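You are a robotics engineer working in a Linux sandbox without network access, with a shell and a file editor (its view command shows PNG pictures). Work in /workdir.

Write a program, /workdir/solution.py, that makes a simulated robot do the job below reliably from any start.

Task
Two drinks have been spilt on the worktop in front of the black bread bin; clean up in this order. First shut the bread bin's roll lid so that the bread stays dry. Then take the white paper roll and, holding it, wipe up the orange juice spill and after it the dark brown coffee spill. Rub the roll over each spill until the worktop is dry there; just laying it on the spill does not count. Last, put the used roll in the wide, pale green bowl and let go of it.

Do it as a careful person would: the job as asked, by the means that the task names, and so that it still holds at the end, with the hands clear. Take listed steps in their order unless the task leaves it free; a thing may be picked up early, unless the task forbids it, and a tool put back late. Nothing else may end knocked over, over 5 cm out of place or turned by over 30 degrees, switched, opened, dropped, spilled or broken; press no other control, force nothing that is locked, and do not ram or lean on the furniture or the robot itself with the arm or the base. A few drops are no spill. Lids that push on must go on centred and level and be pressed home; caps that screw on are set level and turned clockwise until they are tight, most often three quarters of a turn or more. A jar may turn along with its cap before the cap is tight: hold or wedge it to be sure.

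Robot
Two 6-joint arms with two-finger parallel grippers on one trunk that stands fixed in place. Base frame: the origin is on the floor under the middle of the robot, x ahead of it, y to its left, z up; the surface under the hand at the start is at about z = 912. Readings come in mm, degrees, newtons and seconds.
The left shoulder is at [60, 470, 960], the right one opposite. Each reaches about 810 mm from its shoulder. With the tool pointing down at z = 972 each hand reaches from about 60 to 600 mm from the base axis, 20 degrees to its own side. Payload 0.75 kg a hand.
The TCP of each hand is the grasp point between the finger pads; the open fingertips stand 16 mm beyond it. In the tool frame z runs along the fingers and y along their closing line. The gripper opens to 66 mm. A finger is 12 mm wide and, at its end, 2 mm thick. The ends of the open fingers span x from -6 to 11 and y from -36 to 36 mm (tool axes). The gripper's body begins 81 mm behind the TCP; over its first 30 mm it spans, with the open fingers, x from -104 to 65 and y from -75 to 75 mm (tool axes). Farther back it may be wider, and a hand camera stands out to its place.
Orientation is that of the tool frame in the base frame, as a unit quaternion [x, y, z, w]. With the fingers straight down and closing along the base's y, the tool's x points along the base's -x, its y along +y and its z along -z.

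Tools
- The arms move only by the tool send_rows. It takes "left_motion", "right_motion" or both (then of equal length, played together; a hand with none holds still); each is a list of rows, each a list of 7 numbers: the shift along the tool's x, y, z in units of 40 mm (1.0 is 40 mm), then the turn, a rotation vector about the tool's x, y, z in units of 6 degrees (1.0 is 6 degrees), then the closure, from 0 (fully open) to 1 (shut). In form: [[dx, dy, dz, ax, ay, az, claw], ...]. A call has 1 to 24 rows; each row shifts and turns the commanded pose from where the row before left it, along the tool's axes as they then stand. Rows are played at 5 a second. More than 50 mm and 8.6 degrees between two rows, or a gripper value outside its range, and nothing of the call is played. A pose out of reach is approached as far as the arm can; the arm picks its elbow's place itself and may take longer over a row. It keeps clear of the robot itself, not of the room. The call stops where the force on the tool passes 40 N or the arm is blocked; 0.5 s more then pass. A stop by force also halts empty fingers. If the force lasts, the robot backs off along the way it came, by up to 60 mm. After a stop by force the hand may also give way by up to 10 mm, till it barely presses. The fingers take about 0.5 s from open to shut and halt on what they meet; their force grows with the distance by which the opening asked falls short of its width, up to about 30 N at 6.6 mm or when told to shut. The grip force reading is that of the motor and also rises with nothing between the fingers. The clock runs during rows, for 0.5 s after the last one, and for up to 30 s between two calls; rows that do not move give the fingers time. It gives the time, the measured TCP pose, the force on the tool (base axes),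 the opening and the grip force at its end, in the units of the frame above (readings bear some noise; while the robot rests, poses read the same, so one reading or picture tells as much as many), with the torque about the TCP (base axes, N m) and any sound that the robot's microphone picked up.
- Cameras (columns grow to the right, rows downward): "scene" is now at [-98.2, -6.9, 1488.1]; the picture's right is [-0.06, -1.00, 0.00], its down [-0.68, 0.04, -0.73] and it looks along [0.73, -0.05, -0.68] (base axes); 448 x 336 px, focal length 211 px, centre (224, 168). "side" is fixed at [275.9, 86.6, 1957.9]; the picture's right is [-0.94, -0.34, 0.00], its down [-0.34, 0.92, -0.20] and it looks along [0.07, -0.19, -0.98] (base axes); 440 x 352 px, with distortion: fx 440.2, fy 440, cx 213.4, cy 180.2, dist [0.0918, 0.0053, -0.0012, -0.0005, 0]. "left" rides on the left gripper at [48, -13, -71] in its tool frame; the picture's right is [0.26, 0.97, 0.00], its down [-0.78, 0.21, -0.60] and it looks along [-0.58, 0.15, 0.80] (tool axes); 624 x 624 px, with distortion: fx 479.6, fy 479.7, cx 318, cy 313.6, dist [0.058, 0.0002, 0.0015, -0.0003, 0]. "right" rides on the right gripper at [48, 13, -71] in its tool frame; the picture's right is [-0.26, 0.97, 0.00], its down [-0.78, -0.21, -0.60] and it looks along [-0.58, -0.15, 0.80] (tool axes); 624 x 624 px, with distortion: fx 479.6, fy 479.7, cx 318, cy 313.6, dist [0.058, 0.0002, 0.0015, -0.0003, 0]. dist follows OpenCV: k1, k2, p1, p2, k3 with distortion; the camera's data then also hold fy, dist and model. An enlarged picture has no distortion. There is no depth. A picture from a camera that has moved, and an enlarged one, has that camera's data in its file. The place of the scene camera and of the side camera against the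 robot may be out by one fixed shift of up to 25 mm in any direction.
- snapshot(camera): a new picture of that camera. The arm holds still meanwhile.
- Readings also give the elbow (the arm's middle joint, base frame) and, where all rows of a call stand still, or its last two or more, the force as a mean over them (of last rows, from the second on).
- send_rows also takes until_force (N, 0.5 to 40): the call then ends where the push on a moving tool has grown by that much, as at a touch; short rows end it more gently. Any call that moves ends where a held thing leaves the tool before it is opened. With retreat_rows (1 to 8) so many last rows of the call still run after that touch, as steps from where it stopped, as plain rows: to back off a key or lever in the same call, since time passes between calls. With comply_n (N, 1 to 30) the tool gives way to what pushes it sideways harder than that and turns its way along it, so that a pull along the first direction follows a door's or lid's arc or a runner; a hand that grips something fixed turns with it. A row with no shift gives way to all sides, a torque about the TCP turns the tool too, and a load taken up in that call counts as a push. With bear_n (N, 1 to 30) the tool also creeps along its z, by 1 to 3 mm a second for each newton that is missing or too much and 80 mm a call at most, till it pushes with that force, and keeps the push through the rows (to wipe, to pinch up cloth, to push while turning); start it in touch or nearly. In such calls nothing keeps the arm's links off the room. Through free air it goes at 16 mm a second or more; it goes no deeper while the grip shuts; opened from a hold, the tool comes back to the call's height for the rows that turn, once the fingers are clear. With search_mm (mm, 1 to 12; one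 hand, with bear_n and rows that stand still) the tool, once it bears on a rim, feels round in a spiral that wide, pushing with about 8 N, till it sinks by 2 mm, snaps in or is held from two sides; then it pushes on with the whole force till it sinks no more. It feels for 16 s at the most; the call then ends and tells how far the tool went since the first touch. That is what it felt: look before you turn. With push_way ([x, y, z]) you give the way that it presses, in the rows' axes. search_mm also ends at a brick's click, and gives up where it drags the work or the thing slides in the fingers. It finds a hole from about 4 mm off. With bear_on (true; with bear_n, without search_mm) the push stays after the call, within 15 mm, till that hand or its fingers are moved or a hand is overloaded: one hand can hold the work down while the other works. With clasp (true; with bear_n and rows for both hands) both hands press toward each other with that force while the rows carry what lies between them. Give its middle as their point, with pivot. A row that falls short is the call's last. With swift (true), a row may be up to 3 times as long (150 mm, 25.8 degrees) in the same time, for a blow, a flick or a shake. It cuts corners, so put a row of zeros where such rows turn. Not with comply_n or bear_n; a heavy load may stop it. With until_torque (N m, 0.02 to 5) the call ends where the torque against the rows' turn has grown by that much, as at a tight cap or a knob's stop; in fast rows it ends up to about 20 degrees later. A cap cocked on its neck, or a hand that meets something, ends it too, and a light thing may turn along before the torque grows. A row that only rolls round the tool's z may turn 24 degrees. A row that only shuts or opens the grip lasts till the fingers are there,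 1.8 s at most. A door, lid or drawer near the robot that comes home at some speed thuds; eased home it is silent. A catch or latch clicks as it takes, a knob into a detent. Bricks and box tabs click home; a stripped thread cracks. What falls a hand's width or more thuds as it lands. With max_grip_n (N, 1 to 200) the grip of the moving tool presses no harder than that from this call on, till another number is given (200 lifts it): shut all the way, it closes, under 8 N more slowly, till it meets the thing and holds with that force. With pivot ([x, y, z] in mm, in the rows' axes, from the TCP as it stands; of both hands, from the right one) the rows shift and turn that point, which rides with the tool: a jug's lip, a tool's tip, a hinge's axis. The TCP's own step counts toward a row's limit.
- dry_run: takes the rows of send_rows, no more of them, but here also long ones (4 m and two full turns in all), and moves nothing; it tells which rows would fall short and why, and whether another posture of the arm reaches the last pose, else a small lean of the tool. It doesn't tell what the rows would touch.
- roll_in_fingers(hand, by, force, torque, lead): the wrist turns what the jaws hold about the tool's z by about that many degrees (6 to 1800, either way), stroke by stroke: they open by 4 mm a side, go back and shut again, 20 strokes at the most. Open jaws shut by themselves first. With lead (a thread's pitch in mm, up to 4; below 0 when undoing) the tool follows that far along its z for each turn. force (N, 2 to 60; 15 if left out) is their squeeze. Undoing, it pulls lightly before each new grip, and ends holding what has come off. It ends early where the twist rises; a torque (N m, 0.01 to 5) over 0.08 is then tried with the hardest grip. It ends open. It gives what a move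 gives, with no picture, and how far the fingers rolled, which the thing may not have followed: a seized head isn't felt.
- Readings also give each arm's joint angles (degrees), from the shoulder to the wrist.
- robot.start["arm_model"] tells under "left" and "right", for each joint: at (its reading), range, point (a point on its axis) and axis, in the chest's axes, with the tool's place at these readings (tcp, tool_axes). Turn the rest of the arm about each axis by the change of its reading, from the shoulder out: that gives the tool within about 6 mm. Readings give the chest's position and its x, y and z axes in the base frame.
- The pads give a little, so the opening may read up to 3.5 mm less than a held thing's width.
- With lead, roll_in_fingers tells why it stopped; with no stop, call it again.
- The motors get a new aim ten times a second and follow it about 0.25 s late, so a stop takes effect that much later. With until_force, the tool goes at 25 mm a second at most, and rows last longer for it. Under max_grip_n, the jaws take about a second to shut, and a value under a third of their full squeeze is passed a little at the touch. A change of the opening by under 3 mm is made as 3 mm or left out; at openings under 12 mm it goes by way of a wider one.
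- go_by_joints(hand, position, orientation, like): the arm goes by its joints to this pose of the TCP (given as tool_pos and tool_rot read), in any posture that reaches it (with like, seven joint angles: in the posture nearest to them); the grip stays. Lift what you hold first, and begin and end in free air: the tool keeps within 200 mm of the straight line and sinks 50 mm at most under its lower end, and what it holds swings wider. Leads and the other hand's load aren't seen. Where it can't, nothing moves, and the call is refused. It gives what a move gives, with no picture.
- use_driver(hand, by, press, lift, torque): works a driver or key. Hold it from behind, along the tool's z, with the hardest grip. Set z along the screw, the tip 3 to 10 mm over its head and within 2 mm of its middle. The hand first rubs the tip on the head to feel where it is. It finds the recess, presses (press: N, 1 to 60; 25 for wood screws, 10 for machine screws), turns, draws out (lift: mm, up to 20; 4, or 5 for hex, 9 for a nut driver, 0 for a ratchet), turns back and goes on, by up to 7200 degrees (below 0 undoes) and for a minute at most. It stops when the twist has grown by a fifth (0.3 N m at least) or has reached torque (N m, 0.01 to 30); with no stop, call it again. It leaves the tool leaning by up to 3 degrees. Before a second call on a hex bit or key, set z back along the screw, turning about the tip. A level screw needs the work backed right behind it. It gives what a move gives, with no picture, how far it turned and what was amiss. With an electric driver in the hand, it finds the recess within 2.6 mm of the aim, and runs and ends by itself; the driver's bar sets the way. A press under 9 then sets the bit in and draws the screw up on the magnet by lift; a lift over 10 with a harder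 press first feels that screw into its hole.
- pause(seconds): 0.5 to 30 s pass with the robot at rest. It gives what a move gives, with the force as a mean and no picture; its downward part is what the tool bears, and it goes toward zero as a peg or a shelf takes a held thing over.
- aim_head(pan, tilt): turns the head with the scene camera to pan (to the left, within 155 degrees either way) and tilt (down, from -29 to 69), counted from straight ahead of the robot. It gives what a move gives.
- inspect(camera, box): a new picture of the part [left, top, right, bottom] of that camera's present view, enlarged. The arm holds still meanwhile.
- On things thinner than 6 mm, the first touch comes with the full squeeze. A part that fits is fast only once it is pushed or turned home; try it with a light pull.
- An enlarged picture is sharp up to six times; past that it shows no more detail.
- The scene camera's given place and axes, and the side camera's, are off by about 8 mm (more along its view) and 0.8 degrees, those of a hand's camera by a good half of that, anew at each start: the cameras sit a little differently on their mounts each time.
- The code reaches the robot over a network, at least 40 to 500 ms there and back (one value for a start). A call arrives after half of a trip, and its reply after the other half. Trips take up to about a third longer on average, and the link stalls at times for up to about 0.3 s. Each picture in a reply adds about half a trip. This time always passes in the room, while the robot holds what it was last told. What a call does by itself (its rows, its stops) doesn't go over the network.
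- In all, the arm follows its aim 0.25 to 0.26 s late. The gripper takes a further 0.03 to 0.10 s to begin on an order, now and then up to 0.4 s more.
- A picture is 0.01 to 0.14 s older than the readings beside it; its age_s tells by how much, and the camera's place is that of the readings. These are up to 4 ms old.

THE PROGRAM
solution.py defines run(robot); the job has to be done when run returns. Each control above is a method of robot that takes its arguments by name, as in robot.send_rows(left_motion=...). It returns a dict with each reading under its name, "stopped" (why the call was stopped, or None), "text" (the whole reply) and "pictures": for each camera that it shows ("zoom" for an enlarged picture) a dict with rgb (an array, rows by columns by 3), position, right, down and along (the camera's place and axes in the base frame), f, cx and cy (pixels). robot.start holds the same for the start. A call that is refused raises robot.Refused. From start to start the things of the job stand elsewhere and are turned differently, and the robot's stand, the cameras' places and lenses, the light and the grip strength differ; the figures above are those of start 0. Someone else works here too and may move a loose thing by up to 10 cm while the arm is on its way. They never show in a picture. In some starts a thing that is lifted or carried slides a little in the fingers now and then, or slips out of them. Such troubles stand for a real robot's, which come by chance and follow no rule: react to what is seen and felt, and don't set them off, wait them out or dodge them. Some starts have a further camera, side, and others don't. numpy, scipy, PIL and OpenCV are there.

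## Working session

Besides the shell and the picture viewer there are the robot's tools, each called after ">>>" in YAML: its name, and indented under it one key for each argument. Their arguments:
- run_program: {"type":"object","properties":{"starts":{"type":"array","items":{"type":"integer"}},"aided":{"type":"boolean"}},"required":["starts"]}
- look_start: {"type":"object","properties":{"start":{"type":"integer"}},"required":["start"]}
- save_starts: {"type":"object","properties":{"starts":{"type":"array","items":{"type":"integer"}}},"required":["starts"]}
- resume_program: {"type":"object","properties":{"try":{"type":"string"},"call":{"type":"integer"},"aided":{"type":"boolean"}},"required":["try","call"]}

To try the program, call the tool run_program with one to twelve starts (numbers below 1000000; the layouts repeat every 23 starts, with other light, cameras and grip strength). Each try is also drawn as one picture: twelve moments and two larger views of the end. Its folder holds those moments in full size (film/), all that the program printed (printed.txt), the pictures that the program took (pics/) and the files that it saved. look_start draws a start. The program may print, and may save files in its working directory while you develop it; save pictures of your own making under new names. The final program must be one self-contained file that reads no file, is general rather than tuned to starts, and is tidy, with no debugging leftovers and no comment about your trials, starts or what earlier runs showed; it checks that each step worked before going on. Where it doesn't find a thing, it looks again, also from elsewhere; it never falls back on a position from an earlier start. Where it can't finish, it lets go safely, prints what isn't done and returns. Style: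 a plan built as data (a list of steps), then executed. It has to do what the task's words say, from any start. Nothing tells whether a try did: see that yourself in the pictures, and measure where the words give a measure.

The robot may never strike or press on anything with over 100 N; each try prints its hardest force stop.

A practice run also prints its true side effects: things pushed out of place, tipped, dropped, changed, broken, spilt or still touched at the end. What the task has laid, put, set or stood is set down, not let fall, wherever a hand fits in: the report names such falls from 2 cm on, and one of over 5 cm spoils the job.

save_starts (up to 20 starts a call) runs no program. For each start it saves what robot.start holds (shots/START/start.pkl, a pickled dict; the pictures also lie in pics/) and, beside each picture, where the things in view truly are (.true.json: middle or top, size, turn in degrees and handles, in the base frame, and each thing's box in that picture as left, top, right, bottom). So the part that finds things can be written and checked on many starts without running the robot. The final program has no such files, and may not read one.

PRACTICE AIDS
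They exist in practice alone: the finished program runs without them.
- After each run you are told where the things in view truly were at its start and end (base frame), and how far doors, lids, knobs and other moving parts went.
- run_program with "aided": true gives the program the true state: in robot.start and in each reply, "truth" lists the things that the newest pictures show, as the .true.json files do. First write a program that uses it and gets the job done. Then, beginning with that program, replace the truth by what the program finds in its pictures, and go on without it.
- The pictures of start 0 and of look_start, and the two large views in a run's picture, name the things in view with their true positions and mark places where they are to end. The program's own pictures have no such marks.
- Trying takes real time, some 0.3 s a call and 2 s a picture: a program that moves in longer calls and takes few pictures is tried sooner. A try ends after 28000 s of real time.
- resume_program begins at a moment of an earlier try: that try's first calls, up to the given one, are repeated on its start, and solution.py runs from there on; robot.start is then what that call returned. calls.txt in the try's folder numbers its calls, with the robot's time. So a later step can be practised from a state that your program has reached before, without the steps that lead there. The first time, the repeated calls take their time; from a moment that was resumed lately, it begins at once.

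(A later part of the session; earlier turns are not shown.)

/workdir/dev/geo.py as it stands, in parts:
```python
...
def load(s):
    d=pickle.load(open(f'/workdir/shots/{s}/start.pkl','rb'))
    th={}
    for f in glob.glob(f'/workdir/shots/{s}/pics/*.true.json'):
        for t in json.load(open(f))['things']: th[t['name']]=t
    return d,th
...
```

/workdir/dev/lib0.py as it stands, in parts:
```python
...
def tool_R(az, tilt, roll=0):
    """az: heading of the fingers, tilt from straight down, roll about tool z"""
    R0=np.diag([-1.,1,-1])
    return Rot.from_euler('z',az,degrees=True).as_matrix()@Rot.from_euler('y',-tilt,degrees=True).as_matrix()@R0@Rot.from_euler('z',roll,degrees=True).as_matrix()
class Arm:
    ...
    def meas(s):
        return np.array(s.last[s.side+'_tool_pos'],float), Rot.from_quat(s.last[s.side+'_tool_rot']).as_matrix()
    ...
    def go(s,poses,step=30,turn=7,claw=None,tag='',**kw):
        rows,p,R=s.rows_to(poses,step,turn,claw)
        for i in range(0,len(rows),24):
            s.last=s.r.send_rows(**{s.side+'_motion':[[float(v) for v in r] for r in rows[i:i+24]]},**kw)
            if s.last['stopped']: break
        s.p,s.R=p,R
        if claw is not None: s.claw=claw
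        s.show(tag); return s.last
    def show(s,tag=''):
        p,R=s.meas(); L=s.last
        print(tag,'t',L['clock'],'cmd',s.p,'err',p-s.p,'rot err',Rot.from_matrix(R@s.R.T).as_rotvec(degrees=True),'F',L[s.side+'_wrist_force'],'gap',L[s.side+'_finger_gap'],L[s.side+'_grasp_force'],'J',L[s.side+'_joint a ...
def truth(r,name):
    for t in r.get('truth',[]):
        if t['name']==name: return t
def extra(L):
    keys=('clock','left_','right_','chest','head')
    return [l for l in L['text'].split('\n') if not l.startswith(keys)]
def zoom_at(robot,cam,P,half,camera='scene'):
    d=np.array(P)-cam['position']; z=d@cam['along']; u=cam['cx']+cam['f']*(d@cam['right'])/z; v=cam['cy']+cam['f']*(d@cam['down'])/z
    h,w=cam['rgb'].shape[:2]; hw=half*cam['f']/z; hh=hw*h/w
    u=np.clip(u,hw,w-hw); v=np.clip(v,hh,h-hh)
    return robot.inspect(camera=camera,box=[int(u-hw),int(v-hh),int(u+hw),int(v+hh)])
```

>>> run_program:
  starts: [1,2,3]

```text
start 1: the program ran to its end; ended at 113 s after 85 calls; force stops 0; side effects: toilet roll4 was laid on the spill, not wiped over it; picture: runs/005_start1/film.png
truly, at the start (base frame, mm): bread bin roll middle [822.0, -175.0, 1076.0], turned to 48.0 degrees (shut 0.0, open 68.0); toilet roll middle [410.0, 20.0, 962.0], turned -6.0 degrees; pasta bowl4 top [390.0, -170.0, 919.0], turned 0.0 degrees; checked tea towel middle [418.0, 390.0, 982.0], its own corners [[427.0, 264.0, 931.0], [443.0, 476.0, 920.0], [399.0, 515.0, 969.0], [411.0, 284.0, 941.0]], 25% lying open; pasta bowl middle [390.0, -170.0, 935.0], turned 0.0 degrees; food tub middle [535.0, 463.0, 978.0], turned 0.0 degrees; food tub middle [535.0, 465.0, 961.0], turned 0.0 degrees; glass middle [588.0, 303.0, 978.0], turned 0.0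 degrees; dish rack middle [627.0, 395.0, 976.0], turned 0.0 degrees; washing machine power button middle [299.0, -289.0, 776.0], slid to -0.0 (shut 0.0, open 2.0); washing machine program dial middle [291.0, -66.0, 776.0], turned to -0.0 degrees (shut 0.0, open 315.0); washing machine start button middle [299.0, -344.0, 776.0], slid to -0.0 (shut 0.0, open 2.0); mixing bowl middle [700.0, 467.0, 983.0], turned 0.0 degrees
truly, at the end (base frame, mm): bread bin roll middle [822.0, -175.0, 1076.0], turned to 48.0 degrees (shut 0.0, open 68.0); toilet roll middle [410.0, 20.0, 962.0], turned -6.0 degrees; pasta bowl4 top [390.0, -170.0, 919.0], turned 0.0 degrees; pasta bowl middle [390.0, -170.0, 935.0], turned 0.0 degrees; checked tea towel middle [418.0, 390.0, 982.0], its own corners [[427.0, 264.0, 931.0], [443.0, 476.0, 920.0], [399.0, 515.0, 969.0], [411.0, 284.0, 941.0]], 25% lying open; slice of bread middle [789.0, -235.0, 925.0]; food tub middle [535.0, 463.0, 978.0], turned 0.0 degrees; bread bin middle [789.0, -175.0, 1005.0], turned -90.0 degrees; food tub middle [535.0, 465.0, 961.0], turned 0.0 degrees; large frying pan middle [642.0, -530.0, 954.0], turned 154.0 degrees; slice of bread middle [789.0, -95.0, 925.0]; glass middle [588.0, 303.0, 978.0], turned 0.0 degrees; right wall socket switch middle [916.0, -228.0, 1174.0], turned to 7.0 degrees (shut -7.0, open 7.0); left wall socket switch middle [916.0, -168.0, 1174.0], turned to 7.0 degrees (shut -7.0, open 7.0); dish rack middle [627.0, 395.0, 976.0], turned 0.0 degrees; mixing bowl middle [700.0, 467.0, 983.0], turned 0.0 degrees
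truly, parts that move: bread bin roll turns from 0 (shut) to 68 (open) degrees: 48 at the start, 48 to 48 on the way, 48 at the end; washing machine power button slides from 0 (shut) to 2 (open) mm: -0 at the start, -0 to -0 on the way, -0 at the end; washing machine program dial turns from 0 (shut) to 315 (open) degrees: -0 at the start, -0 to -0 on the way, -0 at the end; washing machine start button slides from 0 (shut) to 2 (open) mm: -0 at the start, -0 to -0 on the way, -0 at the end; washing machine soap drawer slides from 0 (shut) to 200 (open) mm: 0 at the start, 0 to 0 on the way, 0 at the end; oven function knob turns from 0 (shut) to 270 (open) degrees: 0 at the start, 0 to 0 on the way, 0 at the end; right wall socket switch turns from -7 (shut) to 7 (open) degrees: 7 at the start, 7 to 7 on the way, 7 at the end; left wall socket switch turns from -7 (shut) to 7 (open) degrees: 7 at the start, 7 to 7 on the way, 7 at the end
8 1108.1] err [  2.9   1.6 -10.2] rot err [-0.7  0.8 -0.1] F [13.5, 10.1, 4.8] gap 65.9 0.1 J [40.6, 0.6, 0.0, 91.8, -6.9, 46.1, 0.4]  pics []
 t 96.8 cmd [ 519.7 -219.3 1102.6] err [-2.9 -0.9  1.5] rot err [ 0.1 -0.3 -0. ] F [-14.1, -6.0, -8.2] gap 65.9 0.0 J [25.0, 7.9, 0.0, 79.9, 11.6, 55.3, -23.0]  pics []
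 t 98.4 cmd [ 519.7 -219.3 1102.6] err [-2.4 -0.8  1.7] rot err [ 0.1 -0.3 -0. ] F [-12.6, -4.3, -4.6] gap 65.9 0.0 J [25.0, 8.1, 0.0, 79.6, 11.7, 55.6, -23.3]  pics []
 t 99.4 cmd [ 526.9 -217.1 1099.7] err [-2.8 -1.   1.4] rot err [ 0.  -0.2  0.1] F [-15.4, -6.0, -7.0] gap 65.9 0.0 J [24.8, 9.5, 0.0, 78.2, 11.8, 55.6, -23.4]  pics []
 t 100.4 cmd [ 534.  -214.9 1096.9] err [-2.4 -0.5  1.1] rot err [ 0.  -0.2  0.1] F [-15.1, -7.0, -8.1] gap 65.9 0.0 J [24.7, 11.1, 0.0, 76.7, 11.9, 55.7, -23.5]  pics []
 t 101.5 cmd [ 529.  -172.4 1111.8] err [-1.1 -2.5  0.8] rot err [ 0.2 -0.1 -0.2] F [-15.1, -9.0, -9.9] gap 65.9 0.1 J [29.9, 14.4, 0.0, 69.2, 7.6, 58.7, -13.0]  pics []
 t 102.5 cmd [ 531.6 -180.  1111.9] err [-0.8  1.3  1. ] rot err [ 0.2 -0.2 -0.1] F [-2.7, -1.2, -1.2] gap 65.9 0.0 J [29.3, 14.6, 0.0, 69.0, 7.9, 58.8, -13.7]  pics []
 t 103.5 cmd [ 534.3 -187.5 1112. ] err [1.  1.4 0.3] rot err [ 0.1 -0.2 -0.1] F [5.3, 4.0, 3.8] gap 65.9 0.0 J [28.2, 14.6, 0.0, 69.0, 8.6, 58.8, -14.9]  pics []
 t 105.0 cmd [ 435.6 -189.5 1113.3] err [ 5.2  0.8 -9.1] rot err [-1.   0.9  0.3] F [13.2, 7.4, 5.4] gap 65.9 0.0 J [32.8, -3.6, 0.0, 95.9, 12.1, 46.4, -11.0]  pics []
 t 106.6 cmd [ 435.6 -189.5 1113.3] err [ 3.1  1.  -9.6] rot err [-0.7  0.8 -0.1] F [13.8, 6.6, 4.6] gap 65.9 0.0 J [33.0, -4.0, 0.0, 96.6, 11.8, 45.8, -10.1]  pics []
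 t 107.8 cmd [ 442.6 -193.2 1114.6] err [-0.4  1.3 -7.6] rot err [-0.6  0.6 -0.2] F [-4.3, -0.6, -7.9] gap 65.9 0.1 J [32.3, -4.0, 0.0, 96.1, 12.5, 46.1, -11.1]  pics []
 t 109.1 cmd [ 449.6 -196.9 1115.8] err [-2.   0.5 -1.2] rot err [-0.1 -0.1 -0.3] F [-9.1, -4.1, -7.4] gap 65.9 0.1 J [31.1, -4.0, 0.0, 95.0, 13.5, 46.6, -12.5]  pics []
 t 110.5 cmd [ 525.2 -267.2 1094.5] err [-4.4  0.1  0.8] rot err [0.  0.3 0.3] F [-12.6, -4.1, -5.3] gap 65.9 0.1 J [18.7, 2.6, 0.0, 90.5, 18.0, 46.9, -21.1]  pics []
 t 111.7 cmd [ 529.9 -273.3 1092.3] err [-3.9 -0.2  0.1] rot err [0.1 0.4 0.3] F [-12.7, -2.3, -3.9] gap 65.9 0.1 J [17.4, 3.2, 0.0, 90.3, 19.2, 46.9, -22.9]  pics []
 t 113.0 cmd [ 534.6 -279.3 1090. ] err [-2.5  0.3  0.7] rot err [0.2 0.2 0.3] F [-12.6, -2.9, -5.4] gap 65.9 0.1 J [16.3, 3.9, 0.0, 89.8, 20.2, 46.9, -24.4]  pics []

start 2: the program ran to its end; ended at 109 s after 85 calls; force stops 0; side effects: toilet roll4 was laid on the spill, not wiped over it; picture: runs/005_start2/film.png
truly, at the start (base frame, mm): bread bin roll middle [822.0, -175.0, 1076.0], turned to 48.0 degrees (shut 0.0, open 68.0); toilet roll middle [366.0, 52.0, 962.0], turned 174.0 degrees; pasta bowl4 top [397.0, -162.0, 919.0], turned 83.0 degrees; checked tea towel middle [418.0, 390.0, 982.0], its own corners [[427.0, 264.0, 931.0], [443.0, 476.0, 920.0], [399.0, 515.0, 969.0], [411.0, 284.0, 941.0]], 25% lying open; pasta bowl middle [397.0, -162.0, 935.0], turned 83.0 degrees; food tub middle [535.0, 463.0, 978.0], turned 0.0 degrees; food tub middle [535.0, 465.0, 961.0], turned 0.0 degrees; glass middle [588.0, 303.0, 978.0], turned 0.0 degrees; washing machine power button middle [299.0, -289.0, 776.0], slid to -0.0 (shut 0.0, open 2.0); dish rack middle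 [627.0, 395.0, 976.0], turned 0.0 degrees; washing machine program dial middle [291.0, -66.0, 776.0], turned to -0.0 degrees (shut 0.0, open 315.0); washing machine start button middle [299.0, -344.0, 776.0], slid to -0.0 (shut 0.0, open 2.0); mixing bowl middle [700.0, 467.0, 983.0], turned 0.0 degrees
truly, at the end (base frame, mm): bread bin roll middle [822.0, -175.0, 1076.0], turned to 48.0 degrees (shut 0.0, open 68.0); toilet roll middle [366.0, 52.0, 962.0], turned 174.0 degrees; pasta bowl4 top [397.0, -162.0, 919.0], turned 83.0 degrees; pasta bowl middle [397.0, -162.0, 935.0], turned 83.0 degrees; checked tea towel middle [418.0, 390.0, 982.0], its own corners [[427.0, 264.0, 931.0], [443.0, 476.0, 920.0], [399.0, 515.0, 969.0], [411.0, 284.0, 941.0]], 25% lying open; slice of bread middle [789.0, -235.0, 925.0]; food tub middle [535.0, 463.0, 978.0], turned 0.0 degrees; bread bin middle [789.0, -175.0, 1005.0], turned -90.0 degrees; food tub middle [535.0, 465.0, 961.0], turned 0.0 degrees; large frying pan middle [642.0, -530.0, 954.0], turned 154.0 degrees; slice of bread middle [789.0, -95.0, 925.0]; glass middle [588.0, 303.0, 978.0], turned 0.0 degrees; right wall socket switch middle [916.0, -228.0, 1174.0], turned to 7.0 degrees (shut -7.0, open 7.0); left wall socket switch middle [916.0, -168.0, 1174.0], turned to 7.0 degrees (shut -7.0, open 7.0); dish rack middle [627.0, 395.0, 976.0], turned 0.0 degrees; mixing bowl middle [700.0, 467.0, 983.0], turned 0.0 degrees
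truly, parts that move: bread bin roll turns from 0 (shut) to 68 (open) degrees: 48 at the start, 48 to 48 on the way, 48 at the end; washing machine power button slides from 0 (shut) to 2 (open) mm: -0 at the start, -0 to -0 on the way, -0 at the end; washing machine program dial turns from 0 (shut) to 315 (open) degrees: -0 at the start, -0 to -0 on the way, -0 at the end; washing machine start button slides from 0 (shut) to 2 (open) mm: -0 at the start, -0 to -0 on the way, -0 at the end; washing machine soap drawer slides from 0 (shut) to 200 (open) mm: 0 at the start, 0 to 0 on the way, 0 at the end; oven function knob turns from 0 (shut) to 270 (open) degrees: 0 at the start, 0 to 0 on the way, 0 at the end; right wall socket switch turns from -7 (shut) to 7 (open) degrees: 7 at the start, 7 to 7 on the way, 7 at the end; left wall socket switch turns from -7 (shut) to 7 (open) degrees: 7 at the start, 7 to 7 on the way, 7 at the end
3.9 -162.8 1108.1] err [  3.5   1.8 -10.3] rot err [-0.9  1.1 -0.1] F [15.0, 11.4, 6.2] gap 66.0 0.0 J [40.5, 0.8, 0.0, 91.5, -6.6, 46.5, 0.0]  pics []
 t 93.5 cmd [ 519.7 -219.3 1102.6] err [-5.4  0.6 -0.2] rot err [ 0.1 -0.  -0. ] F [-15.7, -6.1, -8.3] gap 66.0 0.0 J [25.3, 7.6, 0.0, 80.5, 11.6, 55.2, -22.8]  pics []
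 t 95.1 cmd [ 519.7 -219.3 1102.6] err [-4.5 -0.1  0. ] rot err [0.1 0.1 0. ] F [-15.4, -6.3, -8.8] gap 66.0 0.1 J [25.1, 7.8, 0.0, 80.1, 11.8, 55.5, -23.0]  pics []
 t 96.1 cmd [ 526.9 -217.1 1099.7] err [-3.8 -0.3 -0.8] rot err [ 0.   0.2 -0. ] F [-17.3, -6.7, -9.5] gap 66.0 0.0 J [24.9, 9.5, 0.0, 78.6, 12.0, 55.5, -23.3]  pics []
 t 97.1 cmd [ 534.  -214.9 1096.9] err [-4.3 -0.1 -1.1] rot err [0.1 0.2 0.1] F [-16.1, -6.7, -9.1] gap 66.0 0.0 J [24.8, 11.0, 0.0, 77.2, 12.0, 55.6, -23.4]  pics []
 t 98.1 cmd [ 529.  -172.4 1111.8] err [-0.8 -1.4 -0.6] rot err [0.1 0.1 0. ] F [-16.8, -10.0, -10.0] gap 66.0 0.0 J [30.0, 14.7, 0.0, 68.9, 7.5, 58.8, -12.9]  pics []
 t 99.0 cmd [ 531.6 -180.  1111.9] err [-0.7  2.1 -0.1] rot err [ 0.3  0.1 -0. ] F [-11.2, -3.8, -6.0] gap 66.0 0.1 J [29.4, 14.8, 0.0, 68.8, 7.9, 58.9, -13.6]  pics []
 t 100.0 cmd [ 534.3 -187.5 1112. ] err [1.2 1.8 0. ] rot err [ 0.2 -0.1 -0.1] F [0.9, 1.5, 2.6] gap 66.0 0.1 J [28.2, 14.8, 0.0, 68.8, 8.7, 59.0, -15.0]  pics []
 t 101.4 cmd [ 435.6 -189.5 1113.3] err [ 6.  -2.  -7.2] rot err [-0.6  1.  -0.2] F [13.9, 7.1, 6.5] gap 66.0 0.1 J [32.4, -3.9, 0.0, 95.9, 12.5, 46.5, -10.8]  pics []
 t 103.0 cmd [ 435.6 -189.5 1113.3] err [ 4.6 -2.2 -7.7] rot err [-0.5  1.2 -0.2] F [15.2, 7.3, 5.4] gap 66.0 0.0 J [32.4, -4.1, 0.0, 96.3, 12.5, 46.4, -10.7]  pics []
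 t 104.1 cmd [ 442.6 -193.2 1114.6] err [-1.2 -0.  -8.6] rot err [-0.3  1.1 -0.2] F [-4.0, 0.0, -7.9] gap 66.0 0.1 J [32.0, -4.1, 0.0, 96.3, 13.1, 46.4, -11.4]  pics []
 t 105.3 cmd [ 449.6 -196.9 1115.8] err [-2.5 -0.9 -1.2] rot err [ 0.   0.1 -0.1] F [-12.9, -4.8, -8.2] gap 66.0 0.0 J [30.8, -4.1, 0.0, 95.1, 14.0, 46.9, -12.9]  pics []
 t 106.7 cmd [ 525.2 -267.2 1094.5] err [-3.  -0.6  1.4] rot err [0.1 0.  0.2] F [-14.5, -4.4, -7.8] gap 66.0 0.1 J [18.5, 2.7, 0.0, 90.4, 18.2, 46.7, -21.4]  pics []
 t 107.9 cmd [ 529.9 -273.3 1092.3] err [-2.6 -0.5  1.3] rot err [0.2 0.1 0.1] F [-14.1, -2.9, -7.2] gap 66.0 0.0 J [17.4, 3.2, 0.0, 90.2, 19.3, 46.7, -23.0]  pics []
 t 109.0 cmd [ 534.6 -279.3 1090. ] err [-3.3 -0.2  0.2] rot err [0.2 0.2 0.3] F [-14.4, -2.5, -6.1] gap 66.0 0.1 J [16.3, 3.8, 0.0, 90.1, 20.4, 46.7, -24.6]  pics []

start 3: the program ran to its end; ended at 118 s after 85 calls; force stops 0; side effects: toilet roll4 was laid on the spill, not wiped over it; picture: runs/005_start3/film.png
truly, at the start (base frame, mm): bread bin roll middle [822.0, -175.0, 1076.0], turned to 48.0 degrees (shut 0.0, open 68.0); toilet roll middle [482.0, 41.0, 962.0], turned 45.0 degrees; pasta bowl4 top [390.0, -170.0, 919.0], turned 0.0 degrees; checked tea towel middle [418.0, 390.0, 982.0], its own corners [[427.0, 264.0, 931.0], [443.0, 476.0, 920.0], [399.0, 515.0, 969.0], [411.0, 284.0, 941.0]], 25% lying open; pasta bowl middle [390.0, -170.0, 935.0], turned 0.0 degrees; food tub middle [535.0, 463.0, 978.0], turned 0.0 degrees; food tub middle [535.0, 465.0, 961.0], turned 0.0 degrees; glass middle [588.0, 303.0, 978.0], turned 0.0 degrees; washing machine power button middle [299.0, -289.0, 776.0], slid to -0.0 (shut 0.0, open 2.0); dish rack middle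 [627.0, 395.0, 976.0], turned 0.0 degrees; washing machine start button middle [299.0, -344.0, 776.0], slid to -0.0 (shut 0.0, open 2.0); washing machine program dial middle [291.0, -66.0, 776.0], turned to -0.0 degrees (shut 0.0, open 315.0); mixing bowl middle [700.0, 467.0, 983.0], turned 0.0 degrees
truly, at the end (base frame, mm): bread bin roll middle [822.0, -175.0, 1076.0], turned to 48.0 degrees (shut 0.0, open 68.0); toilet roll middle [482.0, 41.0, 962.0], turned 45.0 degrees; pasta bowl4 top [390.0, -170.0, 919.0], turned 0.0 degrees; pasta bowl middle [390.0, -170.0, 935.0], turned 0.0 degrees; checked tea towel middle [418.0, 390.0, 982.0], its own corners [[427.0, 264.0, 931.0], [443.0, 476.0, 920.0], [399.0, 515.0, 969.0], [411.0, 284.0, 941.0]], 25% lying open; slice of bread middle [789.0, -235.0, 925.0]; food tub middle [535.0, 463.0, 978.0], turned 0.0 degrees; bread bin middle [789.0, -175.0, 1005.0], turned -90.0 degrees; food tub middle [535.0, 465.0, 961.0], turned 0.0 degrees; large frying pan middle [642.0, -530.0, 954.0], turned 154.0 degrees; slice of bread middle [789.0, -95.0, 925.0]; glass middle [588.0, 303.0, 978.0], turned 0.0 degrees; right wall socket switch middle [916.0, -228.0, 1174.0], turned to 7.0 degrees (shut -7.0, open 7.0); left wall socket switch middle [916.0, -168.0, 1174.0], turned to 7.0 degrees (shut -7.0, open 7.0); dish rack middle [627.0, 395.0, 976.0], turned 0.0 degrees; mixing bowl middle [700.0, 467.0, 983.0], turned 0.0 degrees
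truly, parts that move: bread bin roll turns from 0 (shut) to 68 (open) degrees: 48 at the start, 48 to 48 on the way, 48 at the end; washing machine power button slides from 0 (shut) to 2 (open) mm: -0 at the start, -0 to -0 on the way, -0 at the end; washing machine start button slides from 0 (shut) to 2 (open) mm: -0 at the start, -0 to -0 on the way, -0 at the end; washing machine program dial turns from 0 (shut) to 315 (open) degrees: -0 at the start, -0 to -0 on the way, -0 at the end; washing machine soap drawer slides from 0 (shut) to 200 (open) mm: 0 at the start, 0 to 0 on the way, 0 at the end; oven function knob turns from 0 (shut) to 270 (open) degrees: 0 at the start, 0 to 0 on the way, 0 at the end; right wall socket switch turns from -7 (shut) to 7 (open) degrees: 7 at the start, 7 to 7 on the way, 7 at the end; left wall socket switch turns from -7 (shut) to 7 (open) degrees: 7 at the start, 7 to 7 on the way, 7 at the end
1] err [  3.3   2.7 -11. ] rot err [-0.8  1.  -0.3] F [14.9, 11.5, 7.5] gap 66.1 0.1 J [40.7, 0.8, 0.0, 91.6, -7.0, 46.2, 0.6]  pics []
 t 100.9 cmd [ 519.7 -219.3 1102.6] err [-2.8 -1.5 -1.3] rot err [ 0.  -0.1 -0. ] F [-16.0, -6.8, -9.2] gap 66.1 0.1 J [24.9, 8.0, 0.0, 80.2, 11.8, 55.4, -23.3]  pics []
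 t 102.6 cmd [ 519.7 -219.3 1102.6] err [-2.3 -1.3 -0.7] rot err [0.3 0.1 0.1] F [-15.9, -6.6, -8.5] gap 66.1 0.1 J [24.8, 8.1, 0.0, 79.9, 12.1, 55.5, -23.4]  pics []
 t 103.6 cmd [ 526.9 -217.1 1099.7] err [-1.8 -0.8 -0.6] rot err [ 0.2  0.1 -0.1] F [-17.9, -7.2, -9.7] gap 66.1 0.1 J [24.7, 9.8, 0.0, 78.1, 12.2, 55.7, -23.5]  pics []
 t 104.7 cmd [ 534.  -214.9 1096.9] err [-2.3 -0.1  0. ] rot err [0.2 0.1 0. ] F [-17.0, -6.9, -10.1] gap 66.1 0.0 J [24.7, 11.3, 0.0, 76.6, 12.2, 55.8, -23.6]  pics []
 t 105.8 cmd [ 529.  -172.4 1111.8] err [ 0.  -1.9 -0.1] rot err [ 0.1  0.2 -0.2] F [-18.6, -10.0, -10.7] gap 66.1 0.1 J [29.9, 14.8, 0.0, 68.7, 7.5, 59.0, -12.8]  pics []
 t 106.9 cmd [ 531.6 -180.  1111.9] err [0.6 1.4 0.3] rot err [ 0.2 -0.  -0.2] F [-5.9, -2.0, -3.2] gap 66.1 0.1 J [29.3, 14.9, 0.0, 68.5, 7.8, 59.0, -13.5]  pics []
 t 108.0 cmd [ 534.3 -187.5 1112. ] err [ 1.8  1.7 -0.4] rot err [ 0.2 -0.  -0.4] F [8.5, 5.4, 6.4] gap 66.1 0.1 J [28.2, 14.9, 0.0, 68.7, 8.6, 59.0, -14.8]  pics []
 t 109.5 cmd [ 435.6 -189.5 1113.3] err [ 4.6  0.2 -9.5] rot err [-0.7  1.   0.1] F [14.9, 8.1, 6.9] gap 66.1 0.1 J [32.7, -3.7, 0.0, 96.2, 12.3, 46.2, -10.8]  pics []
 t 111.2 cmd [ 435.6 -189.5 1113.3] err [  3.7  -0.  -10.2] rot err [-0.8  1.2  0.1] F [13.4, 8.4, 6.1] gap 66.1 0.0 J [32.7, -3.9, 0.0, 96.4, 12.4, 46.1, -10.8]  pics []
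 t 112.5 cmd [ 442.6 -193.2 1114.6] err [-0.6  0.8 -8.4] rot err [-0.4  0.9  0.1] F [-6.4, -2.1, -9.4] gap 66.1 0.0 J [32.0, -3.9, 0.0, 96.1, 13.2, 46.4, -11.8]  pics []
 t 113.8 cmd [ 449.6 -196.9 1115.8] err [-2.  -0.5 -1.7] rot err [0.1 0.3 0.1] F [-12.0, -5.6, -9.8] gap 66.1 0.0 J [30.8, -3.9, 0.0, 94.9, 14.2, 47.1, -13.3]  pics []
 t 115.2 cmd [ 525.2 -267.2 1094.5] err [-3.1  0.5 -0.5] rot err [0.2 0.4 0.1] F [-16.0, -5.3, -7.3] gap 66.1 0.1 J [18.6, 2.9, 0.0, 90.4, 18.1, 46.8, -21.0]  pics []
 t 116.5 cmd [ 529.9 -273.3 1092.3] err [-1.9 -0.9 -0.6] rot err [-0.1  0.3  0. ] F [-17.2, -3.1, -8.4] gap 66.1 0.1 J [17.4, 3.4, 0.0, 90.0, 18.7, 46.8, -22.4]  pics []
 t 117.8 cmd [ 534.6 -279.3 1090. ] err [-2.7  0.  -1.1] rot err [-0.1  0.4 -0.2] F [-16.5, -3.2, -7.0] gap 66.1 0.0 J [16.5, 4.0, 0.0, 89.9, 19.6, 46.8, -23.7]  pics []
```

```bash
cd /workdir; ls runs/005_start1; cat > dev/kin.py <<'E'
import numpy as np
from scipy.spatial.transform import Rotation as Rot
class Kin:
    def __init__(s,m,chest=np.array([0,0,960.])):
        s.idx=[i for i in range(7) if np.linalg.norm(m['axis'][i])>.5]
        s.at=np.array(m['at'])[s.idx]; s.pt=np.array(m['point'])[s.idx]+chest; ax=np.array(m['axis'])[s.idx]; s.ax=ax/np.linalg.norm(ax,axis=1)[:,None]
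        s.tcp=np.array(m['tcp'])+chest; s.R=Rot.from_matrix(np.array(m['tool_axes']).T).as_matrix()
    def fk(s,q):
        R=np.eye(3);t=np.zeros(3);A=[];P=[]
        for a,p,d in zip(s.ax,s.pt,q-s.at):
            A.append(R@a);P.append(R@p+t)
            Q=Rot.from_rotvec(a*d,degrees=True).as_matrix(); t=t+R@(p-Q@p); R=R@Q
        tcp=R@s.tcp+t; A=np.array(A);P=np.array(P)
        J=np.vstack([np.cross(A,tcp-P).T,A.T])
        return tcp,R@s.R,J
    def ik(s,p,R,q):
        q=q.copy()
        for i in range(30):
            t,Q,J=s.fk(q); e=np.r_[p-t,Rot.from_matrix(R@Q.T).as_rotvec()]
            q+=np.degrees(np.linalg.solve(J,e))
            if np.abs(e).max()<1e-4: break
        return q
E
cat > dev/t3.py <<'E'
import sys; sys.path.insert(0,'dev')
from kin import *; import pickle
np.set_printoptions(precision=2,suppress=True,linewidth=200)
from PIL import Image, ImageDraw
im=Image.new('RGB',(1800,300),'white'); dr=ImageDraw.Draw(im)
for s,col in zip((1,2,3),('red','green','blue')):
    m,log=pickle.load(open(f'runs/005_start{s}/ident.pkl','rb')); K=Kin(m['right'])
    D=[];T=[];E=[]
    for L in log:
        q=np.array(L['right_joint angles'])[K.idx]; p,R,J=K.fk(q)
        Rm=Rot.from_quat(L['right_tool_rot']).as_matrix()
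        E.append(np.r_[p-L['right_tool_pos'],Rot.from_matrix(R@Rm.T).as_rotvec(degrees=True)])
        qm=K.ik(np.array(L['right_tool_pos']),Rm,q)
        qc=K.ik(L['cp'],L['cR'],q)
        J=J.copy(); J[:3]/=1000
        tau=J.T@np.r_[L['right_wrist_force'],L['right_wrist_torque']]
        D.append(qc-qm);T.append(tau)
    D=np.array(D);T=np.array(T);E=np.array(E)
    print('fk err',E.mean(0),E.std(0))
    for j in range(6):
        A=np.c_[-T[:,j],np.ones(len(T))]; c=np.linalg.lstsq(A,D[:,j],rcond=None)[0]
        print(s,j,'deg/Nm',c[0].round(3),'off',c[1].round(2),'res',(D[:,j]-A@c).std().round(2),'tau',np.percentile(T[:,j],[5,95]),'dq',np.percentile(D[:,j],[5,95]))
        for d,t in zip(D[:,j],T[:,j]):
            x=j*300+150+d*60;y=150+t*(20 if j<3 else 150); dr.ellipse([x-1,y-1,x+1,y+1],fill=col)
for j in range(6): dr.line([j*300+150,0,j*300+150,300],fill='gray')
dr.line([0,150,1800,150],fill='gray'); im.save('dev/m1.png')
E
python3 dev/t3.py
```

```text
calls.txt
film
film.png
ident.pkl
pics
printed.txt
solution.py
fk err [-0.05  0.12  0.05 -0.    0.01  0.  ] [0.22 0.26 0.36 0.06 0.07 0.07]
1 0 deg/Nm 0.104 off 0.15 res 0.22 tau [-0.99  1.15] dq [-0.18  0.52]
1 1 deg/Nm -0.079 off -0.34 res 0.86 tau [-1.44  2.56] dq [-1.44  0.92]
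1 2 deg/Nm 0.091 off -0.29 res 0.25 tau [-4.73  5.35] dq [-1.04  0.28]
1 3 deg/Nm 0.104 off -0.22 res 0.42 tau [-0.34  0.31] dq [-0.87  0.43]
1 4 deg/Nm -0.007 off 0.15 res 0.3 tau [-3.3   3.39] dq [-0.41  0.6 ]
1 5 deg/Nm -1.05 off 0.15 res 0.41 tau [-0.06  0.05] dq [-0.49  0.8 ]
fk err [-0.03 -0.03  0.04  0.01 -0.   -0.01] [0.22 0.27 0.35 0.06 0.06 0.06]
2 0 deg/Nm 0.16 off 0.18 res 0.24 tau [-1.13  1.19] dq [-0.2   0.73]
2 1 deg/Nm -0.163 off -0.45 res 0.85 tau [-1.68  2.84] dq [-1.52  0.85]
2 2 deg/Nm 0.102 off -0.21 res 0.28 tau [-5.45  6.26] dq [-1.08  0.59]
2 3 deg/Nm -0.051 off -0.3 res 0.38 tau [-0.4   0.34] dq [-0.92  0.25]
2 4 deg/Nm -0.032 off 0.03 res 0.3 tau [-3.69  3.84] dq [-0.55  0.51]
2 5 deg/Nm -3.224 off 0.19 res 0.39 tau [-0.07  0.05] dq [-0.39  0.9 ]
fk err [ 0.07  0.01  0.1  -0.01 -0.01  0.  ] [0.22 0.26 0.37 0.06 0.07 0.06]
3 0 deg/Nm 0.111 off 0.13 res 0.18 tau [-1.14  1.15] dq [-0.17  0.49]
3 1 deg/Nm -0.218 off -0.64 res 0.79 tau [-1.5   3.06] dq [-1.64  0.72]
3 2 deg/Nm 0.08 off -0.19 res 0.3 tau [-5.79  6.69] dq [-1.06  0.5 ]
3 3 deg/Nm 0.361 off -0.2 res 0.31 tau [-0.38  0.37] dq [-0.64  0.34]
3 4 deg/Nm 0.01 off 0.04 res 0.31 tau [-3.74  4.13] dq [-0.39  0.54]
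3 5 deg/Nm -1.523 off 0.1 res 0.3 tau [-0.09  0.07] dq [-0.5   0.62]
```

View /workdir/dev/m1.png

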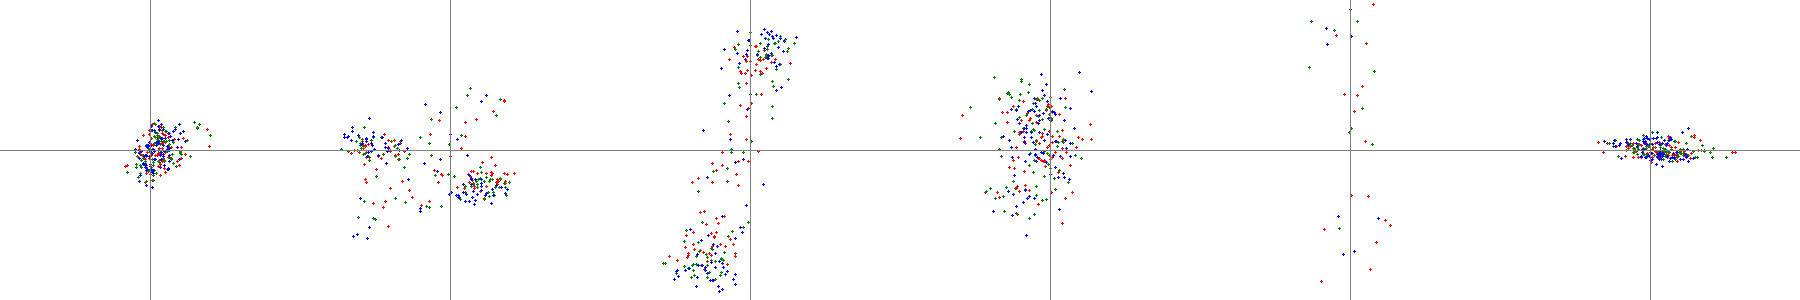

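```bash
cd /workdir; cat > dev/t3.py <<'E'
import sys; sys.path.insert(0,'dev')
from kin import *; import pickle
np.set_printoptions(precision=2,suppress=True,linewidth=200)
for s in (1,3):
    m,log=pickle.load(open(f'runs/005_start{s}/ident.pkl','rb')); K=Kin(m['right'])
    D=[];T=[];T2=[];Q=[];W=[];DQ=[];pq=None
    for L in log:
        q=np.array(L['right_joint angles'])[K.idx]; p,R,J=K.fk(q)
        Rm=Rot.from_quat(L['right_tool_rot']).as_matrix()
        qm=K.ik(np.array(L['right_tool_pos']),Rm,q)
        qc=K.ik(L['cp'],L['cR'],q)
        J=J.copy(); J[:3]/=1000
        T.append(J[:3].T@L['right_wrist_force']);T2.append(J[3:].T@L['right_wrist_torque'])
        D.append(qc-qm);W.append(np.r_[L['right_wrist_force'],L['right_wrist_torque']]); DQ.append(qc-pq if pq is not None else 0*qc); pq=qc
    D=np.array(D);T=np.array(T);T2=np.array(T2);W=np.array(W);DQ=np.array(DQ)
    for j in range(6):
        A=np.c_[T[:,j],T2[:,j],np.ones(len(T))]; c=np.linalg.lstsq(A,D[:,j],rcond=None)[0]
        A2=np.c_[np.sign(DQ[:,j]),np.ones(len(T))]; ok=abs(DQ[:,j])>1.5; c2=np.linalg.lstsq(A2[ok],D[ok,j],rcond=None)[0]
        print(s,j,c,'res',(D[:,j]-A@c).std().round(2),'sd',D[:,j].std().round(2),'| sign model',c2,(D[ok,j]-A2[ok]@c2).std().round(2))
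    if s==1:
        for i in range(22): print(DQ[i].round(1),D[i].round(1),W[i].round(1))
E
python3 dev/t3.py
```

```text
1 0 [-0.11 -0.5   0.15] res 0.22 sd 0.23 | sign model [0.1  0.12] 0.11
1 1 [-0.02 -0.57 -0.31] res 0.84 sd 0.86 | sign model [ 0.91 -0.18] 0.3
1 2 [-0.08  0.11 -0.28] res 0.24 sd 0.44 | sign model [ 0.4 -0.4] 0.35
1 3 [-0.18 -2.12 -0.2 ] res 0.39 sd 0.42 | sign model [ 0.32 -0.23] 0.27
1 4 [-0.02 -0.6   0.1 ] res 0.23 sd 0.3 | sign model [0.23 0.13] 0.26
1 5 [-217.7     1.1     0.14] res 0.4 sd 0.41 | sign model [0.24 0.17] 0.32
[0. 0. 0. 0. 0. 0.] [ 0.1  0.  -0.  -0.   0.  -0.1] [-0.5 -1.8 -2.   0.1  0.1  0. ]
[-11.5   7.8  16.8  13.9 -64.1 -72.6] [-0.2  0.7 -0.1  0.3 -0.4 -0.3] [-3.  -1.9  3.2 -0.3  0.2  0. ]
[-0. -0.  0.  0.  0. -0.] [-0.   0.4  0.1 -0.1 -0.5 -0. ] [-4.  -2.6  2.2 -0.3  0.3  0. ]
[ 0.9 -0.1 -0.5 -0.8  0.4  1.3] [ 0.3  0.4 -0.4 -0.2 -0.1  0.2] [-10.9  -9.9  -7.3   0.2  -0.1   0. ]
[ 0.9 -0.  -0.6 -0.8  0.4  1.3] [ 0.2  0.4 -0.6 -0.2  0.2  0.3] [-13.6 -10.4  -8.2   0.3  -0.2  -0. ]
[  6.1 -20.9  25.9 -19.9 -11.   27.1] [ 0.3 -1.4  0.4 -0.4 -0.2  0.5] [11.6 10.   6.1 -0.3  0.3 -0. ]
[-0.8  1.  -0.5  0.8 -0.6 -1.1] [-0.2 -0.3 -0.2  0.2 -0.4 -0. ] [-2.1 -1.9 -2.2 -0.3  0.2 -0.1]
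[-0.8  1.  -0.5  0.8 -0.6 -1.1] [-0.1  0.7 -0.6  0.  -0.3  0.1] [-10.7  -7.6  -5.7  -0.3   0.2  -0.1]
[-12.3  -9.9   5.3  -2.4   8.   17.6] [ 0.2 -0.9 -0.  -0.6  0.6  0.7] [11.3  7.5  5.6  0.1 -0.4  0.1]
[-0.  0. -0.  0. -0. -0.] [ 0.3 -0.9 -0.1 -0.6  0.5  0.5] [10.2  8.6  3.9  0.1 -0.3  0. ]
[-0.1 -1.5  1.5  0.1 -0.  -0.1] [ 0.2 -0.8 -0.1 -0.5  0.5  0.4] [11.7  7.7  5.7  0.1 -0.3  0.1]
[-0.1 -1.5  1.5  0.1  0.  -0.1] [ 0.2 -0.9  0.3 -0.4  0.2  0.2] [11.7  7.7  4.1  0.2 -0.4  0.1]
[ -6.9   4.7  -8.8   8.8   7.1 -20.2] [ 0.1  1.1 -1.1 -0.4  0.6  0.4] [-11.6  -3.2  -9.    0.1  -0.3  -0. ]
[ 1.4  0.4 -0.9 -1.   0.5  1.6] [ 0.6  1.  -1.1 -0.7  0.6  0.9] [-8.3 -5.6 -8.2  0.2 -0.3  0. ]
[ 1.4  0.5 -0.9 -1.   0.5  1.6] [ 0.4  0.9 -0.9 -0.5  0.6  0.6] [-9.8 -6.5 -8.9  0.2 -0.3  0.1]
[ 16.4   0.1   9.  -16.5 -11.3  28.4] [ 0.3  0.9  0.  -0.3 -0.1  0.4] [-0.1 -0.3  6.4 -0.2  0.4 -0.1]
[-0.  0. -0.  0.  0. -0.] [ 0.2  0.9 -0.2 -0.   0.1  0.3] [-0.1 -1.   6.3 -0.2  0.3 -0.1]
[ 0.5 -0.7  1.9 -0.8 -1.   1.2] [ 0.2  0.3 -0.1 -0.  -0.1  0.1] [ 5.   4.1  6.3 -0.2  0.3 -0.1]
[ 0.6 -0.6  1.9 -0.9 -1.   1.3] [ 0.1 -0.3  0.  -0.1 -0.1  0.2] [ 7.1  6.6  5.9 -0.2  0.3 -0.1]
[ -8.6  11.3 -17.3   5.5   2.6 -12.2] [-0.2  0.8 -0.8  0.4  0.1 -0.4] [-10.7  -7.5  -8.5   0.1  -0.3   0.1]
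[-1.  -0.3 -0.7  1.1  0.7 -1.5] [-0.1  0.3 -0.6  0.2  0.1 -0.4] [-8.2 -3.1 -6.2  0.2 -0.3  0. ]
[-1.  -0.2 -0.7  1.   0.7 -1.5] [-0.2  0.1 -0.6  0.3  0.1 -0.4] [-8.  -4.4 -7.9  0.2 -0.3  0. ]
3 0 [-0.11 -0.26  0.13] res 0.18 sd 0.19 | sign model [0.19 0.12] 0.12
3 1 [ 0.2   0.05 -0.63] res 0.79 sd 0.87 | sign model [ 0.9  -0.33] 0.36
3 2 [-0.07  0.14 -0.18] res 0.29 sd 0.51 | sign model [ 0.47 -0.3 ] 0.38
3 3 [-0.38 -1.65 -0.21] res 0.28 sd 0.32 | sign model [ 0.28 -0.19] 0.29
3 4 [-0.03 -0.67 -0.01] res 0.23 sd 0.31 | sign model [0.21 0.02] 0.28
3 5 [32.13  1.5   0.1 ] res 0.3 sd 0.32 | sign model [0.23 0.04] 0.33
```

```bash
cd /workdir; cat >> dev/lib0.py <<'E'
import sys
_f=open('log.txt','w')
def print(*a):
    _f.write(' '.join(str(x) for x in a)+'\n'); _f.flush()
def fl(v): return [float(x) for x in v]
def sync(a,p,R,tag='sync'):
    a.last=a.r.go_by_joints(hand=a.side,position=fl(p),orientation=fl(Rot.from_matrix(R).as_quat()),like=a.last[a.side+'_joint angles'])
    a.p,a.R=np.array(p,float),R; a.show(tag); print(extra(a.last))
def settle(a,p,R,tol=2,n=4,tag='settle'):
    for i in range(n):
        e=np.array(p)-a.meas()[0]
        if np.linalg.norm(e)<tol: break
        a.go([(a.p+e,R)],step=8,tag=tag)
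def tr(r,name):
    t=truth(r,name); return None if t is None else (t['centre'],t.get('tilt'),t.get('yaw'),t.get('now'))
E
cat > dev/e4.py <<'E'
def run(robot):
    a=Arm(robot); sc=robot.start['pictures']['scene']
    lid=truth(robot.start,'bread bin roll'); piv=np.array(lid['pivot']); h=np.array(lid['handles'][0])
    roll=np.array(truth(robot.start,'toilet roll')['centre'])+[0,0,50]
    R=tool_R(18,62,0)
    def tcp(ang,rad,R=R): 
        return piv+[-rad*np.cos(np.radians(ang)),-10,rad*np.sin(np.radians(ang))]-R@[2.5,0,16]
    a.go([([400,-260,1170],tool_R(18,50,0)),(tcp(66,175)-R[:,2]*40,R)],tag='pre',claw=1)
    a.go([(tcp(66,175),R),(tcp(66,152),R)],tag='pre3',step=6)
    for ang in (56,46,36,26,20,16,12):
        r=a.go([(tcp(ang,154),R)],step=5,tag='arc%d'%ang); print(extra(r))
    s=robot.snapshot(camera='right'); print(tr(s,'bread bin roll'))
    a.go([(a.p+[-60,0,120],R)],tag='away')
    az=50; R=tool_R(az,35,0)
    fin=roll-R@[2.5,33,16-23]-np.array([R[0,2],R[1,2],0])/np.sin(np.radians(35))*1.5
    a.go([(fin-R[:,2]*130,R)],claw=0,tag='pre'); robot.snapshot(camera='right')
    for back in (80,45):
        a.go([(fin-R[:,2]*back,R)],tag='pre',step=10); settle(a,fin-R[:,2]*back,R); robot.snapshot(camera='right')
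    zoom_at(robot,sc,roll,120)
E
cat dev/lib0.py dev/e4.py > solution.py
```

```text
(no output)
```

>>> run_program:
  starts: [1]
  aided: true

```text
start 1: the program ran to its end; ended at 29 s after 20 calls; force stops 0; side effects: toilet roll4 was laid on the spill, not wiped over it; picture: runs/006_start1/film.png
truly, at the start (base frame, mm): bread bin roll middle [822.0, -175.0, 1076.0], turned to 48.0 degrees (shut 0.0, open 68.0); toilet roll middle [410.0, 20.0, 962.0], turned -6.0 degrees; pasta bowl4 top [390.0, -170.0, 919.0], turned 0.0 degrees; checked tea towel middle [418.0, 390.0, 982.0], its own corners [[427.0, 264.0, 931.0], [443.0, 476.0, 920.0], [399.0, 515.0, 969.0], [411.0, 284.0, 941.0]], 25% lying open; pasta bowl middle [390.0, -170.0, 935.0], turned 0.0 degrees; food tub middle [535.0, 463.0, 978.0], turned 0.0 degrees; food tub middle [535.0, 465.0, 961.0], turned 0.0 degrees; glass middle [588.0, 303.0, 978.0], turned 0.0 degrees; dish rack middle [627.0, 395.0, 976.0], turned 0.0 degrees; washing machine power button middle [299.0, -289.0, 776.0], slid to -0.0 (shut 0.0, open 2.0); washing machine program dial middle [291.0, -66.0, 776.0], turned to -0.0 degrees (shut 0.0, open 315.0); washing machine start button middle [299.0, -344.0, 776.0], slid to -0.0 (shut 0.0, open 2.0); mixing bowl middle [700.0, 467.0, 983.0], turned 0.0 degrees
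truly, at the end (base frame, mm): bread bin roll middle [720.0, -175.0, 1037.0], turned to -0.0 degrees (shut 0.0, open 68.0); toilet roll middle [410.0, 20.0, 962.0], turned -6.0 degrees; pasta bowl4 top [390.0, -170.0, 919.0], turned 0.0 degrees; pasta bowl middle [390.0, -170.0, 935.0], turned 0.0 degrees; checked tea towel middle [418.0, 390.0, 982.0], its own corners [[427.0, 264.0, 931.0], [443.0, 476.0, 920.0], [399.0, 515.0, 969.0], [411.0, 284.0, 941.0]], 25% lying open; washing machine soap drawer middle [382.0, 102.0, 770.0], slid to 0.0 (shut 0.0, open 200.0); washing machine program dial middle [291.0, -66.0, 776.0], turned to -0.0 degrees (shut 0.0, open 315.0); food tub middle [535.0, 463.0, 978.0], turned 0.0 degrees; food tub middle [535.0, 465.0, 961.0], turned 0.0 degrees; glass middle [588.0, 303.0, 978.0], turned 0.0 degrees; slice of bread middle [789.0, -95.0, 925.0]; dish rack middle [627.0, 395.0, 976.0], turned 0.0 degrees; bread bin middle [789.0, -175.0, 1005.0], turned -90.0 degrees; bowl middle [700.0, 322.0, 964.0], turned 0.0 degrees; mixing bowl middle [700.0, 467.0, 983.0], turned 0.0 degrees
truly, parts that move: bread bin roll turns from 0 (shut) to 68 (open) degrees: 48 at the start, -0 to 48 on the way, -0 at the end; washing machine power button slides from 0 (shut) to 2 (open) mm: -0 at the start, -0 to -0 on the way, -0 at the end; washing machine program dial turns from 0 (shut) to 315 (open) degrees: -0 at the start, -0 to -0 on the way, -0 at the end; washing machine start button slides from 0 (shut) to 2 (open) mm: -0 at the start, -0 to -0 on the way, -0 at the end; washing machine soap drawer slides from 0 (shut) to 200 (open) mm: 0 at the start, 0 to 0 on the way, 0 at the end
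```

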